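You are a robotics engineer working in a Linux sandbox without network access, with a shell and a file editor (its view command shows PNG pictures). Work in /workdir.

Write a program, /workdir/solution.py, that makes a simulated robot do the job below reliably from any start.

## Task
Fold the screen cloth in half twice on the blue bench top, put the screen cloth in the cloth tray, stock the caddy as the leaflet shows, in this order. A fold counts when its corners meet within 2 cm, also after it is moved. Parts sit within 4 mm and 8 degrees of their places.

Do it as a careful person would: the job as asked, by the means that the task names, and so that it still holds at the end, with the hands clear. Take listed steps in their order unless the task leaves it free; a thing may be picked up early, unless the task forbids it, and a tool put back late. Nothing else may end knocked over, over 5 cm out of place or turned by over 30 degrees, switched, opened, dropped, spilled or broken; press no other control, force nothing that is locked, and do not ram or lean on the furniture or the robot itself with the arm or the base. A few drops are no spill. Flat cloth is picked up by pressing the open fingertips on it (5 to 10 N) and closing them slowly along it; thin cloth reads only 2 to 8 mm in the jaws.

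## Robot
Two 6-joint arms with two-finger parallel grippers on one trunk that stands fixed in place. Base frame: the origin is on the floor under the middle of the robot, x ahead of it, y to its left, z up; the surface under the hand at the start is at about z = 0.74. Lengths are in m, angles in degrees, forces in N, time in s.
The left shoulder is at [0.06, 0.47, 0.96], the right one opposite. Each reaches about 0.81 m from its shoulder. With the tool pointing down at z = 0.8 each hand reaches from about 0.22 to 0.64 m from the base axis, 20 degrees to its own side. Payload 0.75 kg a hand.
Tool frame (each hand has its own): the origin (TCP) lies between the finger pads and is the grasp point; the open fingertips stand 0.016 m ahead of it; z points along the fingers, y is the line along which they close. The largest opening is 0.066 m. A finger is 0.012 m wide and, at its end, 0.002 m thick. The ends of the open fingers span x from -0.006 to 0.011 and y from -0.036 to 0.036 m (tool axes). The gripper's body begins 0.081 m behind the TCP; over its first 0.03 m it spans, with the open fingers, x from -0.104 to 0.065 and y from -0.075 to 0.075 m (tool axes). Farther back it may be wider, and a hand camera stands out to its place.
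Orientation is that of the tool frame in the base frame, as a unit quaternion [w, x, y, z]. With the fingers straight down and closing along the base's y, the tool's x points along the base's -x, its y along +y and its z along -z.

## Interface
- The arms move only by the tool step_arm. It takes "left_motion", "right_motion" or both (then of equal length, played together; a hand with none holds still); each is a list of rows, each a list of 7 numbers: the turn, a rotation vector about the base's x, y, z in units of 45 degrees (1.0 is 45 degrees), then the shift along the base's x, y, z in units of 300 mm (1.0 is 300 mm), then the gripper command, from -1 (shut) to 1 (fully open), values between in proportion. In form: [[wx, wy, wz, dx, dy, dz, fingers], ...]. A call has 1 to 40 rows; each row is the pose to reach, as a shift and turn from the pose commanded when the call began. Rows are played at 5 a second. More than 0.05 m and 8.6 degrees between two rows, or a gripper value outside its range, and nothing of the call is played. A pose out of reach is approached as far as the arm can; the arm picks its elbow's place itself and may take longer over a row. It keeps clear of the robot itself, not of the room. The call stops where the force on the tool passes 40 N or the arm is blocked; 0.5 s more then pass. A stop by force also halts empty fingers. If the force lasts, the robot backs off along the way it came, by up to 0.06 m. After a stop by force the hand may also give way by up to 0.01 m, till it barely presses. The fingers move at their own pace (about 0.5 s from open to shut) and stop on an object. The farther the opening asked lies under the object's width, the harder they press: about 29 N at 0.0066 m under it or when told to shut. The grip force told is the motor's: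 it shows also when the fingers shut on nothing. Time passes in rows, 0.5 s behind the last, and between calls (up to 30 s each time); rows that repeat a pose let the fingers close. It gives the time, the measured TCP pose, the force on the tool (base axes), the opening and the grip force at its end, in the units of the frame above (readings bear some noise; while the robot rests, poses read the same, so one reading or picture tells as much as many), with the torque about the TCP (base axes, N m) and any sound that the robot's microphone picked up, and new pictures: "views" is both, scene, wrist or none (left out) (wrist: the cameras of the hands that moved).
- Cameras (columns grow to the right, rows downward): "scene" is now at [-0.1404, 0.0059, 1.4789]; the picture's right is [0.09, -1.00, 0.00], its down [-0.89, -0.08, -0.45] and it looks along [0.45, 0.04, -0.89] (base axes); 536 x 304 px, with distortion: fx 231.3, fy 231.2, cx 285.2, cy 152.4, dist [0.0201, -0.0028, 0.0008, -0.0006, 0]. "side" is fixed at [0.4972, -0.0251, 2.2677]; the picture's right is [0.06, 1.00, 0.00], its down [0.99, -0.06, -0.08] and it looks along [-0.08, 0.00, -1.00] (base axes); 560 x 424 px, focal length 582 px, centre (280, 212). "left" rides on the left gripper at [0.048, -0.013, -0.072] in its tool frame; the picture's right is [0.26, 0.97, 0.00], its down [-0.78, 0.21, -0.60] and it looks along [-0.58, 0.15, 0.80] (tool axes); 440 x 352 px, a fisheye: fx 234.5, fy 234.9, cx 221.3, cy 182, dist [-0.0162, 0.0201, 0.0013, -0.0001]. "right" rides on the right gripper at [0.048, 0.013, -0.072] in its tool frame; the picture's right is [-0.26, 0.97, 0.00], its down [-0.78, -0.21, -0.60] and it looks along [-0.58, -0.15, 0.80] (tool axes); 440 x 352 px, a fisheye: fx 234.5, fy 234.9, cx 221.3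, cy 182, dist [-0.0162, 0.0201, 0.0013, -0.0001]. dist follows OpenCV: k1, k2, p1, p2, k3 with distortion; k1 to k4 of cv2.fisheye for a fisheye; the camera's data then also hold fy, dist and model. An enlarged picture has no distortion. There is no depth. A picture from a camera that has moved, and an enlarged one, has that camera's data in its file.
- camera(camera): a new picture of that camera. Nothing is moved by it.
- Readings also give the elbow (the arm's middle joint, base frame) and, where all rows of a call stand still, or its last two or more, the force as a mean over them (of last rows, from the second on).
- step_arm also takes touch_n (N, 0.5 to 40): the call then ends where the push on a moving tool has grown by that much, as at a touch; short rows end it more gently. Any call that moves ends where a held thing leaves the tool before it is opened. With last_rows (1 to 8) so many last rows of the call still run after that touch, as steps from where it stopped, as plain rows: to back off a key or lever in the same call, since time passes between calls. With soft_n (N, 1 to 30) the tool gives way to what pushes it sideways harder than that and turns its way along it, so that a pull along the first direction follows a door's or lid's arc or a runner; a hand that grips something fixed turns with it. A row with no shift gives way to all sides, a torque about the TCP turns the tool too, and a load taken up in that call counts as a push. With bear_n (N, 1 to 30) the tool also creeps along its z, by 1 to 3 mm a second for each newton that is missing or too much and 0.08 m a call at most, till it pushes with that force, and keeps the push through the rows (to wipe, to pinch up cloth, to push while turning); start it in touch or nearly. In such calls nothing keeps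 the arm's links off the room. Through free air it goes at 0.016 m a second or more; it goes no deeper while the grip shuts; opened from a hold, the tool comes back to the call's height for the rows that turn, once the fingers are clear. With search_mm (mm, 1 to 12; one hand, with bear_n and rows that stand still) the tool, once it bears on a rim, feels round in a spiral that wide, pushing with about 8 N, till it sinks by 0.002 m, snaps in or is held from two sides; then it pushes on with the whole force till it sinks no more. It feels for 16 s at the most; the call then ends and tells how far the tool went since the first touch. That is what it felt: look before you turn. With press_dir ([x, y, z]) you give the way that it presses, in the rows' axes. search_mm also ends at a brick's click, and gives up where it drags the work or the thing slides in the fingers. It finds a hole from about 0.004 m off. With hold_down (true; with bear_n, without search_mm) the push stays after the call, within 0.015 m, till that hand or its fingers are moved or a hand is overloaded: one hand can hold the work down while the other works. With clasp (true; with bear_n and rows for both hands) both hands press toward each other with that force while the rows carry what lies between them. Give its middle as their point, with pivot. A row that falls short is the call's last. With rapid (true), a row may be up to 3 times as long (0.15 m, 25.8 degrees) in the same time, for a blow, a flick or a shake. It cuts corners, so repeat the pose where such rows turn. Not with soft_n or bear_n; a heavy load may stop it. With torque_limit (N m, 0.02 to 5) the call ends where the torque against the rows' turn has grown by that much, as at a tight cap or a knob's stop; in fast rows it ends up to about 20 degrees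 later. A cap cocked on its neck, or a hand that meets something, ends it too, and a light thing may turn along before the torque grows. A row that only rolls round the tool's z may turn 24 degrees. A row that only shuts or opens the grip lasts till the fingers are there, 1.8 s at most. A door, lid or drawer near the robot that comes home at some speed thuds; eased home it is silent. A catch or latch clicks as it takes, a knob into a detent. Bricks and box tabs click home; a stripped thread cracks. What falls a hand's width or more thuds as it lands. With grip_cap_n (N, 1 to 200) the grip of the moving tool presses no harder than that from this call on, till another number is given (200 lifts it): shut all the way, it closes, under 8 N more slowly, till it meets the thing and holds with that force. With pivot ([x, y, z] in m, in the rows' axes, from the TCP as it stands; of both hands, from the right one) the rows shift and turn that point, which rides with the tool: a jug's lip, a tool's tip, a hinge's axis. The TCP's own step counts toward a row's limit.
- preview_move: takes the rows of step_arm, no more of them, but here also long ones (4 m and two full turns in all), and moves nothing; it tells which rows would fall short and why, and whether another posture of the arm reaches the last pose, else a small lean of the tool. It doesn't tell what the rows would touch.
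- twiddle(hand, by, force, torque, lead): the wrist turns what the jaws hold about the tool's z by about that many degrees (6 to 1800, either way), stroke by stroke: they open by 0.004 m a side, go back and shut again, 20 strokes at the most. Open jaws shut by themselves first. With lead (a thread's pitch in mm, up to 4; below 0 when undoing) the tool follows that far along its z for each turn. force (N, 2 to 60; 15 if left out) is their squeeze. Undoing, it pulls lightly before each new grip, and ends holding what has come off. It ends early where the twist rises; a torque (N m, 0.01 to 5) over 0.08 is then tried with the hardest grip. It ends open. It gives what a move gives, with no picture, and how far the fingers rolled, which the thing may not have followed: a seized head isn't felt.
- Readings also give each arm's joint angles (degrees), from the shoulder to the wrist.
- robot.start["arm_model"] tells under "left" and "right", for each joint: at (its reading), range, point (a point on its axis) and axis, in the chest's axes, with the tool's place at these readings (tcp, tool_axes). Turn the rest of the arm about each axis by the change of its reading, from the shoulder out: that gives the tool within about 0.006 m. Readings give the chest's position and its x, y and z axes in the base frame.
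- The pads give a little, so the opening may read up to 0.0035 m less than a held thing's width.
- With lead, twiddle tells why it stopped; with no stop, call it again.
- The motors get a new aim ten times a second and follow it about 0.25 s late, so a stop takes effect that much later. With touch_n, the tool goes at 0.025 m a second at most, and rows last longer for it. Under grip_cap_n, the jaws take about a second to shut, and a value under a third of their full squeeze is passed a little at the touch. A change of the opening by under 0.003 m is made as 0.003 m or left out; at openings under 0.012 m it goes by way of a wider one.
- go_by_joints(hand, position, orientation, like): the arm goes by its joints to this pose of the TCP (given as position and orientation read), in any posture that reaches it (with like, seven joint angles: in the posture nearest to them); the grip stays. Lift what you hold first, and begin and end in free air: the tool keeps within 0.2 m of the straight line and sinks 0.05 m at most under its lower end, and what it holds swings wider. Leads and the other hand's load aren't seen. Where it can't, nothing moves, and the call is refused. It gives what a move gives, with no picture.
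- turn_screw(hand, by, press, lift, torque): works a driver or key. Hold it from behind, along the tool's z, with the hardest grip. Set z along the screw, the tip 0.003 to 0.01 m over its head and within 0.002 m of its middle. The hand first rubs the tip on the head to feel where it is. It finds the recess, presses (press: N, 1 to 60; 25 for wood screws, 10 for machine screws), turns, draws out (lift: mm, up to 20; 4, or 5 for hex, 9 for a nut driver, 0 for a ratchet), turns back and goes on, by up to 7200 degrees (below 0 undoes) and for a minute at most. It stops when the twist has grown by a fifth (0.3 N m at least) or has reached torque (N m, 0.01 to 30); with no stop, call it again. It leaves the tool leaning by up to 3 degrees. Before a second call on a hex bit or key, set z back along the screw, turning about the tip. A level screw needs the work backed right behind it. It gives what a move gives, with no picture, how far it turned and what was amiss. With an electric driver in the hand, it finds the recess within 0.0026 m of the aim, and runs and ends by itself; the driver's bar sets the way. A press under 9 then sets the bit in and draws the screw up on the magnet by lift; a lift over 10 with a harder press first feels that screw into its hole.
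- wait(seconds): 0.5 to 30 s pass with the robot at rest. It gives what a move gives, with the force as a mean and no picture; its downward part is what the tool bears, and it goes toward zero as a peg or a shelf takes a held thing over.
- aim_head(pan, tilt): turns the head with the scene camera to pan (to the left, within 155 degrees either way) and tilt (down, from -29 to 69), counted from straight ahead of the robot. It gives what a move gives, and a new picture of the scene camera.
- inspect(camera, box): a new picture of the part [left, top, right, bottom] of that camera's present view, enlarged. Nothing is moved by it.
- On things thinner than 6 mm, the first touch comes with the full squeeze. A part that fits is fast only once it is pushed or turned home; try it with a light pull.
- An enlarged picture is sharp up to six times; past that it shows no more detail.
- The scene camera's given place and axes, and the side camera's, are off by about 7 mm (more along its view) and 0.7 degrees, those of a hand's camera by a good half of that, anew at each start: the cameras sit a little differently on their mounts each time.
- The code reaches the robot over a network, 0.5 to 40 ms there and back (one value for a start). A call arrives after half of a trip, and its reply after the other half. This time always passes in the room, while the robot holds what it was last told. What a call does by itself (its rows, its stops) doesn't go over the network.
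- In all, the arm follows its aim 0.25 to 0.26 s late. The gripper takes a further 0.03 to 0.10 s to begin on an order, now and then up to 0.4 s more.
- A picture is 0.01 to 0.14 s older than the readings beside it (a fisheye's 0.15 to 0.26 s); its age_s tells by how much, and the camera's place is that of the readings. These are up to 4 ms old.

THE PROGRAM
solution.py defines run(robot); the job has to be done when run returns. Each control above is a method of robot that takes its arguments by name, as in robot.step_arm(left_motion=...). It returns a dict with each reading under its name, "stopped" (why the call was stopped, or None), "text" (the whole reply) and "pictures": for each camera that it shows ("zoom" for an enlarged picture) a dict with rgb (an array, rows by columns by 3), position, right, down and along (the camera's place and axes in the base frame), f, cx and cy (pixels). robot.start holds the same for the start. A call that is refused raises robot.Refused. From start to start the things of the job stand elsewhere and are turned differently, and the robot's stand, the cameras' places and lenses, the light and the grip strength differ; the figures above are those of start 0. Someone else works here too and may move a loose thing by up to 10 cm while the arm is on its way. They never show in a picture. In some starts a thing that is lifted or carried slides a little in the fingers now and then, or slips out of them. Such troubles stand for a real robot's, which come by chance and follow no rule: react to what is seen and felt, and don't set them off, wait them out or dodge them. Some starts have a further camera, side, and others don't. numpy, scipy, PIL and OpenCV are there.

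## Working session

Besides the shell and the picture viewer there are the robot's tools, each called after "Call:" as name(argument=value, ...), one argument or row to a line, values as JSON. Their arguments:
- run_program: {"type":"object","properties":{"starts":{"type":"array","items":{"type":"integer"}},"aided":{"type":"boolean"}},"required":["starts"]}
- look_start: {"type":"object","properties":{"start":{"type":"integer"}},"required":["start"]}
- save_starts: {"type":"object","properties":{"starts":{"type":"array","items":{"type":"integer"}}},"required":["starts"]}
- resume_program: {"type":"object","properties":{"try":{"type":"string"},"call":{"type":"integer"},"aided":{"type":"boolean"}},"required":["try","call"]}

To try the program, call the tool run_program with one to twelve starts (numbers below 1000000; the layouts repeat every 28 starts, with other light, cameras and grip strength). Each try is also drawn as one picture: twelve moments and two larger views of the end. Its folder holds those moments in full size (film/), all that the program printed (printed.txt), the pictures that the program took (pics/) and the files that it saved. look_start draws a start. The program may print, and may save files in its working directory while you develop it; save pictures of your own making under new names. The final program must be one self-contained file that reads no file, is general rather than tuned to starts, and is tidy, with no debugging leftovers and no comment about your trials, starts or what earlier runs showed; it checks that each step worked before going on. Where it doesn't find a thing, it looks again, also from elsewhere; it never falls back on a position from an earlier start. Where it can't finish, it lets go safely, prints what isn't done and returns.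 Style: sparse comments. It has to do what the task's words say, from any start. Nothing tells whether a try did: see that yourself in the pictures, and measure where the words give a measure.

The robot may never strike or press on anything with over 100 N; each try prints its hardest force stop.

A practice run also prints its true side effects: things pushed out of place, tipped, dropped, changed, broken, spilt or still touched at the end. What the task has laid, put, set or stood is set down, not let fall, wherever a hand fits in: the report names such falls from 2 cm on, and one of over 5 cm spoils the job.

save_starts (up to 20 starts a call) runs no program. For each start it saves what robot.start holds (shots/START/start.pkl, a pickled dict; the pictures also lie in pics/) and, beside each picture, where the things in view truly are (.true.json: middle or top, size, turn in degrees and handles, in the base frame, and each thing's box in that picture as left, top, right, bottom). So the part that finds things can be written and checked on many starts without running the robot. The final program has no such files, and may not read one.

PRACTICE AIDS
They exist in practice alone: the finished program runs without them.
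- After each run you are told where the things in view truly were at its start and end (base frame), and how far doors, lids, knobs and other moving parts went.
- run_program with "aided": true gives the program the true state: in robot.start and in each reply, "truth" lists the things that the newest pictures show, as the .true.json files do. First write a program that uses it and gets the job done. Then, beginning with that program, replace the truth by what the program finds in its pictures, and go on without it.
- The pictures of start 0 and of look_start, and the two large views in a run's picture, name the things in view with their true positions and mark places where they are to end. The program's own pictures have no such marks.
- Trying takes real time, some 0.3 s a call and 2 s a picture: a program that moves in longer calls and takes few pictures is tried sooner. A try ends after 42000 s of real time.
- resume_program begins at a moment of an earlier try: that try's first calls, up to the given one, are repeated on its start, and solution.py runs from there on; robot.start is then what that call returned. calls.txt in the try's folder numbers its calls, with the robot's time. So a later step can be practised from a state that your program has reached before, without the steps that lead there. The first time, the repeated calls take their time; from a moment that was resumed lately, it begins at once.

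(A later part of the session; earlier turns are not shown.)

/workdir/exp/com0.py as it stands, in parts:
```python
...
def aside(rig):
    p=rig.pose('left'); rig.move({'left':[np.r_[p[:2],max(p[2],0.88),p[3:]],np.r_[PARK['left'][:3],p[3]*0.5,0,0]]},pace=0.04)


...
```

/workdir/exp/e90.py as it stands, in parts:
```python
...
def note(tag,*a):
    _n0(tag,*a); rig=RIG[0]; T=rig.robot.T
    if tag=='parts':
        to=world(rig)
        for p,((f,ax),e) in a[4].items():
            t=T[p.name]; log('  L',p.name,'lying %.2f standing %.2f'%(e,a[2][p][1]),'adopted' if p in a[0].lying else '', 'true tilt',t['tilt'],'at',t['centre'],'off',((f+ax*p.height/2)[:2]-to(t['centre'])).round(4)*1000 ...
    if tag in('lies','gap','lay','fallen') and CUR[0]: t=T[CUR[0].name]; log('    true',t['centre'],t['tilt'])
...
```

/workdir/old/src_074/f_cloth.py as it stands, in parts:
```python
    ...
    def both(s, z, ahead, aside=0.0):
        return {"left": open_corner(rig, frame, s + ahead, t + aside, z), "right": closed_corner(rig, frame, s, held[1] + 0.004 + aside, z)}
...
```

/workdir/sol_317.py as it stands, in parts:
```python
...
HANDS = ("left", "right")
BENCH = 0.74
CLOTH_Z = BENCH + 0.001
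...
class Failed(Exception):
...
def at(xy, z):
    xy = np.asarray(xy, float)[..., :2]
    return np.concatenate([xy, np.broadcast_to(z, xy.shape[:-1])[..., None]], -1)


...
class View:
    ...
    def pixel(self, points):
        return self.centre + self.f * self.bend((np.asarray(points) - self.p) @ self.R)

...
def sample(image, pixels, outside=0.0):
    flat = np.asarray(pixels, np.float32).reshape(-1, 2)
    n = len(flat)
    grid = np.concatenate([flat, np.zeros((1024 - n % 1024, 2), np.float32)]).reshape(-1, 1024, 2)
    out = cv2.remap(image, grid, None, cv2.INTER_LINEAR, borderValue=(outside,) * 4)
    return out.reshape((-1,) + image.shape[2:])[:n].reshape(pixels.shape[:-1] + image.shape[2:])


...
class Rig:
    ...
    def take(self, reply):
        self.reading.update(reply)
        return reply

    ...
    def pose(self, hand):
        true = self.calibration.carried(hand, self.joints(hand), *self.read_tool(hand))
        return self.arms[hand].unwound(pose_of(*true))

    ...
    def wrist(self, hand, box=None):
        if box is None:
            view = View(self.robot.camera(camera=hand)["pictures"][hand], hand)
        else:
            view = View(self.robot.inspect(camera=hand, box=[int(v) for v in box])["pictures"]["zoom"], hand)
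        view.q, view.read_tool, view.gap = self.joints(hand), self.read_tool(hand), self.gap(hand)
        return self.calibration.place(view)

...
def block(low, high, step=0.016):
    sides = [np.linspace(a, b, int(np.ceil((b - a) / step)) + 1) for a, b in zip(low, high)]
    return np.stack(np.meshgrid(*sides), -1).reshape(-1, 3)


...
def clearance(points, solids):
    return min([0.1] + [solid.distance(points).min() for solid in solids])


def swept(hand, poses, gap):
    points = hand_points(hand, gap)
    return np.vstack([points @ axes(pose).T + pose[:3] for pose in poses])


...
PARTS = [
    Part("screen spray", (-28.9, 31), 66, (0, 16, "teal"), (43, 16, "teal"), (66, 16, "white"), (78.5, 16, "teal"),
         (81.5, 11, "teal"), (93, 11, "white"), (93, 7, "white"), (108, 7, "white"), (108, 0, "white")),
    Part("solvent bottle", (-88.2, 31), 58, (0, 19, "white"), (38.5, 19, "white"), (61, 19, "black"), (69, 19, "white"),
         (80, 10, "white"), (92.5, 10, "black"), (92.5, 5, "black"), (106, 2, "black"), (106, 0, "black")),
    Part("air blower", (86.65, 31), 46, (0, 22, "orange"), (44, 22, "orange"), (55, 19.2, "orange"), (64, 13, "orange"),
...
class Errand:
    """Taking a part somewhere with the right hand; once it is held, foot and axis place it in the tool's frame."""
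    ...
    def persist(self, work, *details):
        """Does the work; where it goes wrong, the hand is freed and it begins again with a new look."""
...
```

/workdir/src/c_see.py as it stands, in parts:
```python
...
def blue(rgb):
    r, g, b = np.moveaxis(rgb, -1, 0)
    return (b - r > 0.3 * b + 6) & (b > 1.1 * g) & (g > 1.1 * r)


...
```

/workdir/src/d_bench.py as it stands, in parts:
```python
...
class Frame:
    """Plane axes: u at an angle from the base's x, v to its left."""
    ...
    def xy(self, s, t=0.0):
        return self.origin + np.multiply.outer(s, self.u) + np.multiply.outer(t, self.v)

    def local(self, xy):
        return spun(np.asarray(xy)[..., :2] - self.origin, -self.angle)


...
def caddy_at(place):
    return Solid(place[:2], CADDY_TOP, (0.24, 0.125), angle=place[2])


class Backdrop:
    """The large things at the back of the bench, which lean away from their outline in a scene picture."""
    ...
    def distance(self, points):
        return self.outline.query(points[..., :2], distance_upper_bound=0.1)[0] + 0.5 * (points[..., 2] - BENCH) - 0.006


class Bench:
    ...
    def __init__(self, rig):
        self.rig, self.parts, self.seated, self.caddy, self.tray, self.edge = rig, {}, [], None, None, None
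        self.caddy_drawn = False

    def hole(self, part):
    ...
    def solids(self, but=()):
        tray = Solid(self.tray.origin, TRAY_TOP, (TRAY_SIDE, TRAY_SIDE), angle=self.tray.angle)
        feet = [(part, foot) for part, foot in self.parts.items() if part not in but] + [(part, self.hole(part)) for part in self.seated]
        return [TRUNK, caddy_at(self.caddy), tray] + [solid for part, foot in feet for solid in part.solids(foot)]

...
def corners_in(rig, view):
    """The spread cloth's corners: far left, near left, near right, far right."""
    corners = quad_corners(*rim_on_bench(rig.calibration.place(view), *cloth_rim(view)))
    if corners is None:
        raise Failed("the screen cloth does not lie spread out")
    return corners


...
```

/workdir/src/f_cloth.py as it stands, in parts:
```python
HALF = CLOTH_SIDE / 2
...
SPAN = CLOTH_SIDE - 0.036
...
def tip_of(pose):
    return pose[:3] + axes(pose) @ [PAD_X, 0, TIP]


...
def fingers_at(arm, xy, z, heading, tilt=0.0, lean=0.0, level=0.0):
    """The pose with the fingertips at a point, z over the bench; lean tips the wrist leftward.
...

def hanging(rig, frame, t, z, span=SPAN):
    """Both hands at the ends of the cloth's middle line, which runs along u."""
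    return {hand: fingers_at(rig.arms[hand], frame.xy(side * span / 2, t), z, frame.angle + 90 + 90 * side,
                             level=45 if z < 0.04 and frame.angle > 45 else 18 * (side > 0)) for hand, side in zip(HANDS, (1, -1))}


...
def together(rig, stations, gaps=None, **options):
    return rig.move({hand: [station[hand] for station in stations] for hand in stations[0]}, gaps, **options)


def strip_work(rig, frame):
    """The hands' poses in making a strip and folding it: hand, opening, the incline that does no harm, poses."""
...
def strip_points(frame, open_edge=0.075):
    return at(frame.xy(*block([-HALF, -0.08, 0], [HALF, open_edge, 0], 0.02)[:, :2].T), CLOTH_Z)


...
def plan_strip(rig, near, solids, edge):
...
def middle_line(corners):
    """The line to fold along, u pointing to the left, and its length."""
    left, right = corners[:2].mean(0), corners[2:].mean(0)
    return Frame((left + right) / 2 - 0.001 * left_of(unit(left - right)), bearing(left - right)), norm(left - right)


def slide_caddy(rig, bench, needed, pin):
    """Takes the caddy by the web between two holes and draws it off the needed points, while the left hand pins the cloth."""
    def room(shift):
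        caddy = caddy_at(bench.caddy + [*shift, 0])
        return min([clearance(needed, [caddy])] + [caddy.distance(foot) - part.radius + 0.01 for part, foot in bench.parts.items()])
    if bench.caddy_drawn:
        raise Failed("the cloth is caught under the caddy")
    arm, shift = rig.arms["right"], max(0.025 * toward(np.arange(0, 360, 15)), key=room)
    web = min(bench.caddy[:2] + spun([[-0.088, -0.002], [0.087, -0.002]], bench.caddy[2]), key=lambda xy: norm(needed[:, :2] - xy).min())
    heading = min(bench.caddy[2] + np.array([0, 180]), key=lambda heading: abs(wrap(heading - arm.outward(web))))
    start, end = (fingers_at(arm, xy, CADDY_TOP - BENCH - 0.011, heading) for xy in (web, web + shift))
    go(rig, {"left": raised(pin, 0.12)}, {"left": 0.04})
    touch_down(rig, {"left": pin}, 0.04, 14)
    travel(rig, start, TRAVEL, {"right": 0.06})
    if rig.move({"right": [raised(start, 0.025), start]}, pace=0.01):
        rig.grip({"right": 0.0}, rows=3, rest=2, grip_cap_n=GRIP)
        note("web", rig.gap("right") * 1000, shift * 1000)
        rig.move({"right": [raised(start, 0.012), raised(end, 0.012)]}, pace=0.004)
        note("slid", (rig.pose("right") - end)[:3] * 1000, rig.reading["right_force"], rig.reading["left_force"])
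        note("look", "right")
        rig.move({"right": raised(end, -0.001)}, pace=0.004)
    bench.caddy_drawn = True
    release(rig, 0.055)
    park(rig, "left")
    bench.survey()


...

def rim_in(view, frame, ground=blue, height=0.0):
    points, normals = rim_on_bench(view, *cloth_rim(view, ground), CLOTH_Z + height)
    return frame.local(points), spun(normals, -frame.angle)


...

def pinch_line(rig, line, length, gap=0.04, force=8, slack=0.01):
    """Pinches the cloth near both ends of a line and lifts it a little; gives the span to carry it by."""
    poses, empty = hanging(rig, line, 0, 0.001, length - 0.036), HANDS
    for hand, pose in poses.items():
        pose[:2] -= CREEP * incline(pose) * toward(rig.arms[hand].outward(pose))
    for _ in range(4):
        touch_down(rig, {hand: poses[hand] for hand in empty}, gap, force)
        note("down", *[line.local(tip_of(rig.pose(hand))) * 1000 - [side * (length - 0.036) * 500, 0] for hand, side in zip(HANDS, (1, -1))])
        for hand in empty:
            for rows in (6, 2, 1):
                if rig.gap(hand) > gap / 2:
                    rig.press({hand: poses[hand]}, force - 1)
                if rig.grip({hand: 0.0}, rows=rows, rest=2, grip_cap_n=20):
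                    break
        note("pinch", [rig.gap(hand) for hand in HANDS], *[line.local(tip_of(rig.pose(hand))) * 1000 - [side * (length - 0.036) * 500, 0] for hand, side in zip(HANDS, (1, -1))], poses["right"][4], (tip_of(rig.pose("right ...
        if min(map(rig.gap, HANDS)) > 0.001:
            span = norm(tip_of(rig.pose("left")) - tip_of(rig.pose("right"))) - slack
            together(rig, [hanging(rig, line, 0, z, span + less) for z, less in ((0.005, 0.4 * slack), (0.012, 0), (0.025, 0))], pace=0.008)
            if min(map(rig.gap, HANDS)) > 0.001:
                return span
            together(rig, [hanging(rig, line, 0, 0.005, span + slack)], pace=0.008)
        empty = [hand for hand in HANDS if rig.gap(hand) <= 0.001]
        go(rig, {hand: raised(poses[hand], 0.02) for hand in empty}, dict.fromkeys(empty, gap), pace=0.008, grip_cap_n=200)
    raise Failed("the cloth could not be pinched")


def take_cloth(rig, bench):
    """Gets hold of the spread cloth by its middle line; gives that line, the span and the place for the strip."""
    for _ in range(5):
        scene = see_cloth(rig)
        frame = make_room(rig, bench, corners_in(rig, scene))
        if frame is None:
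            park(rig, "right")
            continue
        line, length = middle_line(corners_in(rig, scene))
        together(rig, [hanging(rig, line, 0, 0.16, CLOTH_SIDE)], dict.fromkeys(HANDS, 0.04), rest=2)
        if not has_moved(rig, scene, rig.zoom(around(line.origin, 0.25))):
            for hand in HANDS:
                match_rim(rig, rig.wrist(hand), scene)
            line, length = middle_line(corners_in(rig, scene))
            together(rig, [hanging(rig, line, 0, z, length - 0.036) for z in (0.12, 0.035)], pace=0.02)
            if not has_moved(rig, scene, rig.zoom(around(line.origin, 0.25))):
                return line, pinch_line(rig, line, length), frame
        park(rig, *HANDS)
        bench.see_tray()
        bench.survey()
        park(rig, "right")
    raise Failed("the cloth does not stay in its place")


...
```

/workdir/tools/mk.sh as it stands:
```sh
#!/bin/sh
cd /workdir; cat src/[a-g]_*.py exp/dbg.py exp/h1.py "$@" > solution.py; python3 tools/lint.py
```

View /tmp/m.png

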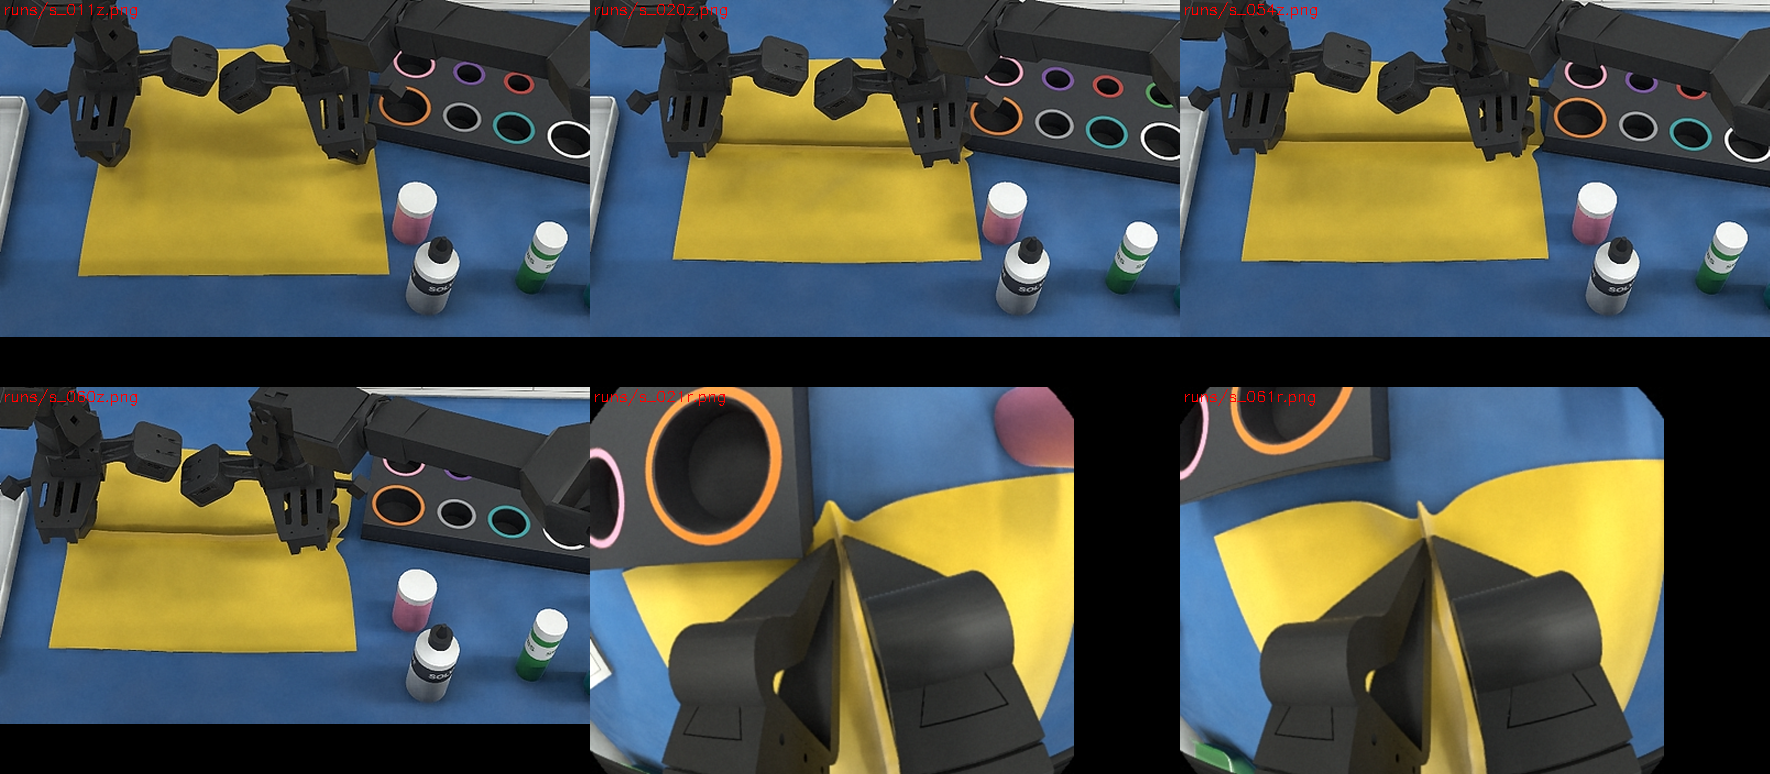

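```bash
cd /workdir; cat tools/ed.py; grep -n "def blue" -A8 src/c_see.py; grep -n "def likeness" -A22 src/c_*.py | head -40; mkdir -p old/317 && cp src/*.py old/317/
python3 - <<'E'
s=open('src/f_cloth.py').read()
def sub(a,b):
    global s
    assert s.count(a)==1,a
    s=s.replace(a,b)
sub('''def hanging(rig, frame, t, z, span=SPAN):
    """Both hands at the ends of the cloth's middle line, which runs along u."""
    return {hand: fingers_at(rig.arms[hand], frame.xy(side * span / 2, t), z, frame.angle + 90 + 90 * side,
''','''def hanging(rig, frame, t, z, span=SPAN, cramped=False):
    """Both hands at the ends of the cloth's middle line, which runs along u; if cramped, the right one leans inward."""
    return {hand: fingers_at(rig.arms[hand], frame.xy(side * span / 2, t), z, frame.angle + 90 + 90 * side, -14 * (cramped and side < 0),
''')
a=s.index('def slide_caddy'); b=s.index('def rim_in')
s=s[:a]+'''def pinch_points(rig, line, length, cramped):
    return swept("right", [hanging(rig, line, 0, z, length - 0.036, cramped)["right"] for z in (0, 0.03, 0.06)], 0.04)


def find_snag(rig, bench, line, length):
    """Where along the cloth's right edge the caddy stands on it or cramps the hand; None if it is clear of both."""
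    caddy, along = caddy_at(bench.caddy), np.linspace(-HALF, HALF, 61)
    room = caddy.distance(at(line.xy(-HALF, along), CLOTH_Z))
    if min(room.min(), clearance(pinch_points(rig, line, length, False), [caddy])) > 0.003:
        return None
    if clearance(pinch_points(rig, line, length, True), [caddy]) < -0.003:
        raise Failed("the caddy stands too far on the cloth")
    return along[room.argmin()]


def make_room(rig, bench, line, length, cramped):
    """Plans where the strip will lie; None if things stood in the way and had to be set aside."""
    pinch = pinch_points(rig, line, length, cramped)
    spread = at(line.xy(*block([-HALF, -HALF, 0], [HALF, HALF, 0], 0.005)[:, :2].T), CLOTH_Z)
    blocking = [part for part, foot in bench.parts.items() if clearance(pinch, part.solids(foot)) < 0.009]
    others = [Backdrop(rig.whole)] + [caddy_at(bench.caddy + [*0.02 * (line.u + line.v), 0])] * cramped
    frame, merit = plan_strip(rig, line.origin, bench.solids(blocking) + others, bench.edge)
    if merit < 0.0065:
        frame, merit = plan_strip(rig, line.origin, bench.solids(PARTS) + others, bench.edge)
    needed = np.vstack([pinch, strip_points(frame)] + [swept(hand, poses, gap) for hand, gap, _, poses in strip_work(rig, frame)])
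    blocking = [part for part, foot in bench.parts.items() if clearance(needed, part.solids(foot)) < 0.004 or part in blocking]
    note("plan", frame.origin * 1000, frame.angle, merit * 1000, [part.name for part in blocking])
    for part in blocking:
        Errand(bench, part).persist(Errand.set_aside, np.vstack([needed, spread]))
    return None if blocking else frame


'''+s[b:]
sub('''def pinch_line(rig, line, length, gap=0.04, force=8, slack=0.01):''','''def pinch_line(rig, line, length, cramped, gap=0.04, force=8, slack=0.01):''')
sub('''    poses, empty = hanging(rig, line, 0, 0.001, length - 0.036), HANDS
''','''    poses, empty = hanging(rig, line, 0, 0.001, length - 0.036, cramped), HANDS
    lifts = [(0.005, 0.4 * slack)] + [(0.012, 0), (0.025, 0)] * (not cramped)
''')
sub('''[hanging(rig, line, 0, z, span + less) for z, less in ((0.005, 0.4 * slack), (0.012, 0), (0.025, 0))]''','''[hanging(rig, line, 0, z, span + more, cramped) for z, more in lifts]''')
sub('''hanging(rig, line, 0, 0.005, span + slack)]''','''hanging(rig, line, 0, 0.005, span + slack, cramped)]''')
sub('''def take_cloth(rig, bench):''','''def draw_free(rig, line, span, snag):
    """Draws the held cloth off the caddy and gives its new middle line. A caught edge yields only to a slow, steady pull."""
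    beyond = block([-span / 2 - 0.044, snag - 0.03, 0], [-span / 2 - 0.038, snag + 0.03, 0], 0.002)[:, :2]
    for _ in range(21):
        line = Frame(line.xy(0.003), line.angle)
        together(rig, [hanging(rig, line, 0, 0.006, span, True)], pace=0.002)
        rig.take(rig.robot.wait(seconds=6))
        if min(map(rig.gap, HANDS)) < 0.001:
            break
        view = rig.wrist("right")
        bare = sample(blue(view.rgb).astype(np.float32), view.pixel(at(line.xy(*beyond.T), BENCH))).mean()
        note("drawn", float(bare * 100), line.local(tip_of(rig.pose("right"))) * 1000, rig.reading["right_force"], rig.robot.T["cleaning caddy"]["centre"], rig.robot.T["cleaning caddy"]["yaw"])
        if bare > 0.9:
            return line
    raise Failed("the cloth is caught under the caddy")


def take_cloth(rig, bench):''')
sub('''        frame = make_room(rig, bench, corners_in(rig, scene))
''','''        line, length = middle_line(corners_in(rig, scene))
        snag = find_snag(rig, bench, line, length)
        cramped = snag is not None
        frame = make_room(rig, bench, line, length, cramped)
''')
sub('''            continue
        line, length = middle_line(corners_in(rig, scene))
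''','''            continue
''')
sub('''length - 0.036) for z in (0.12, 0.035)]''','''length - 0.036, cramped) for z in (0.12, 0.035)]''')
sub('''                return line, pinch_line(rig, line, length), frame
''','''                span = pinch_line(rig, line, length, cramped)
                return draw_free(rig, line, span, snag) if cramped else line, span, frame
''')
open('src/f_cloth.py','w').write(s)
s=open('src/d_bench.py').read()
sub('''        self.caddy_drawn = False
''','')
open('src/d_bench.py','w').write(s)
E
sh tools/mk.sh exp/e51.py
```

```text
def sub(path,*pairs):
    s=open(path).read()
    for a,b in zip(pairs[::2],pairs[1::2]):
        assert s.count(a)==1,(s.count(a),a)
        s=s.replace(a,b)
    open(path,'w').write(s)
31:def blue(rgb):
32-    r, g, b = np.moveaxis(rgb, -1, 0)
33-    return (b - r > 0.3 * b + 6) & (b > 1.1 * g) & (g > 1.1 * r)
34-
35-
36-def pale(rgb):
37-    return (np.ptp(rgb, axis=-1) < 0.22 * rgb.max(-1)) & (rgb.max(-1) > 0.45 * np.percentile(rgb.max(-1), 97))
38-
39-
src/c_things.py:30:def likeness(view, shade):
src/c_things.py-31-    """How well each pixel shows a shade, from 0 to 1; "any" tells which pixels count.
src/c_things.py-32-
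src/c_things.py-33-    The bench is the colour standard, and it tints what lies in shadow.
src/c_things.py-34-    """
src/c_things.py-35-    if not view.likeness:
src/c_things.py-36-        r, g, b = np.moveaxis(np.log(blur(view.rgb, 0.6) + 12), -1, 0)
src/c_things.py-37-        seen = np.stack([r - g, b - g, np.maximum(np.maximum(r, g), b)], -1)
src/c_things.py-38-        bench = (np.abs(seen[..., :2] - BENCH_TONE[:2]) < 0.2).all(-1)
src/c_things.py-39-        seen -= np.median(seen[bench], axis=0) - BENCH_TONE if bench.mean() > 0.03 else [0, 0, np.log(135)]
src/c_things.py-40-        view.likeness["any"] = unhidden(view)
src/c_things.py-41-        for name, s in SHADES.items():
src/c_things.py-42-            off = seen - s[:3]
src/c_things.py-43-            if name != "bench":
src/c_things.py-44-                tint = np.clip(off @ BENCH_TONE / (BENCH_TONE @ BENCH_TONE), 0, np.clip(0.15 - 0.5 * off[..., 2], 0, 0.4))
src/c_things.py-45-                off -= tint[..., None] * BENCH_TONE
src/c_things.py-46-            far = ((off / s[3:]) ** 2).sum(-1)
src/c_things.py-47-            view.likeness[name] = np.exp(-far ** 1.5 / 6).astype(np.float32) * view.likeness["any"]
src/c_things.py-48-    return view.likeness[shade]
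src/c_things.py-49-
src/c_things.py-50-
src/c_things.py-51-def facing(eye, axis):
src/c_things.py-52-    """Axes of a round thing: toward the eye, sideways, along it."""
```

```bash
cd /workdir && ls && cat tools/mk.sh && wc -l src/*.py solution.py
```

```text
exp
old
pics
runs
shots
sol_209.py
sol_251.py
sol_273.py
sol_283.py
sol_298.py
sol_299.py
sol_312.py
sol_317.py
solution.py
src
start0
tools
v
#!/bin/sh
cd /workdir; cat src/[a-g]_*.py exp/dbg.py exp/h1.py "$@" > solution.py; python3 tools/lint.py
   170 src/a_base.py
   284 src/b_rig.py
    53 src/c_room.py
   119 src/c_see.py
   250 src/c_things.py
   185 src/d_bench.py
   228 src/e_parts.py
   556 src/f_cloth.py
    51 src/g_run.py
  1994 solution.py
  3890 total
```

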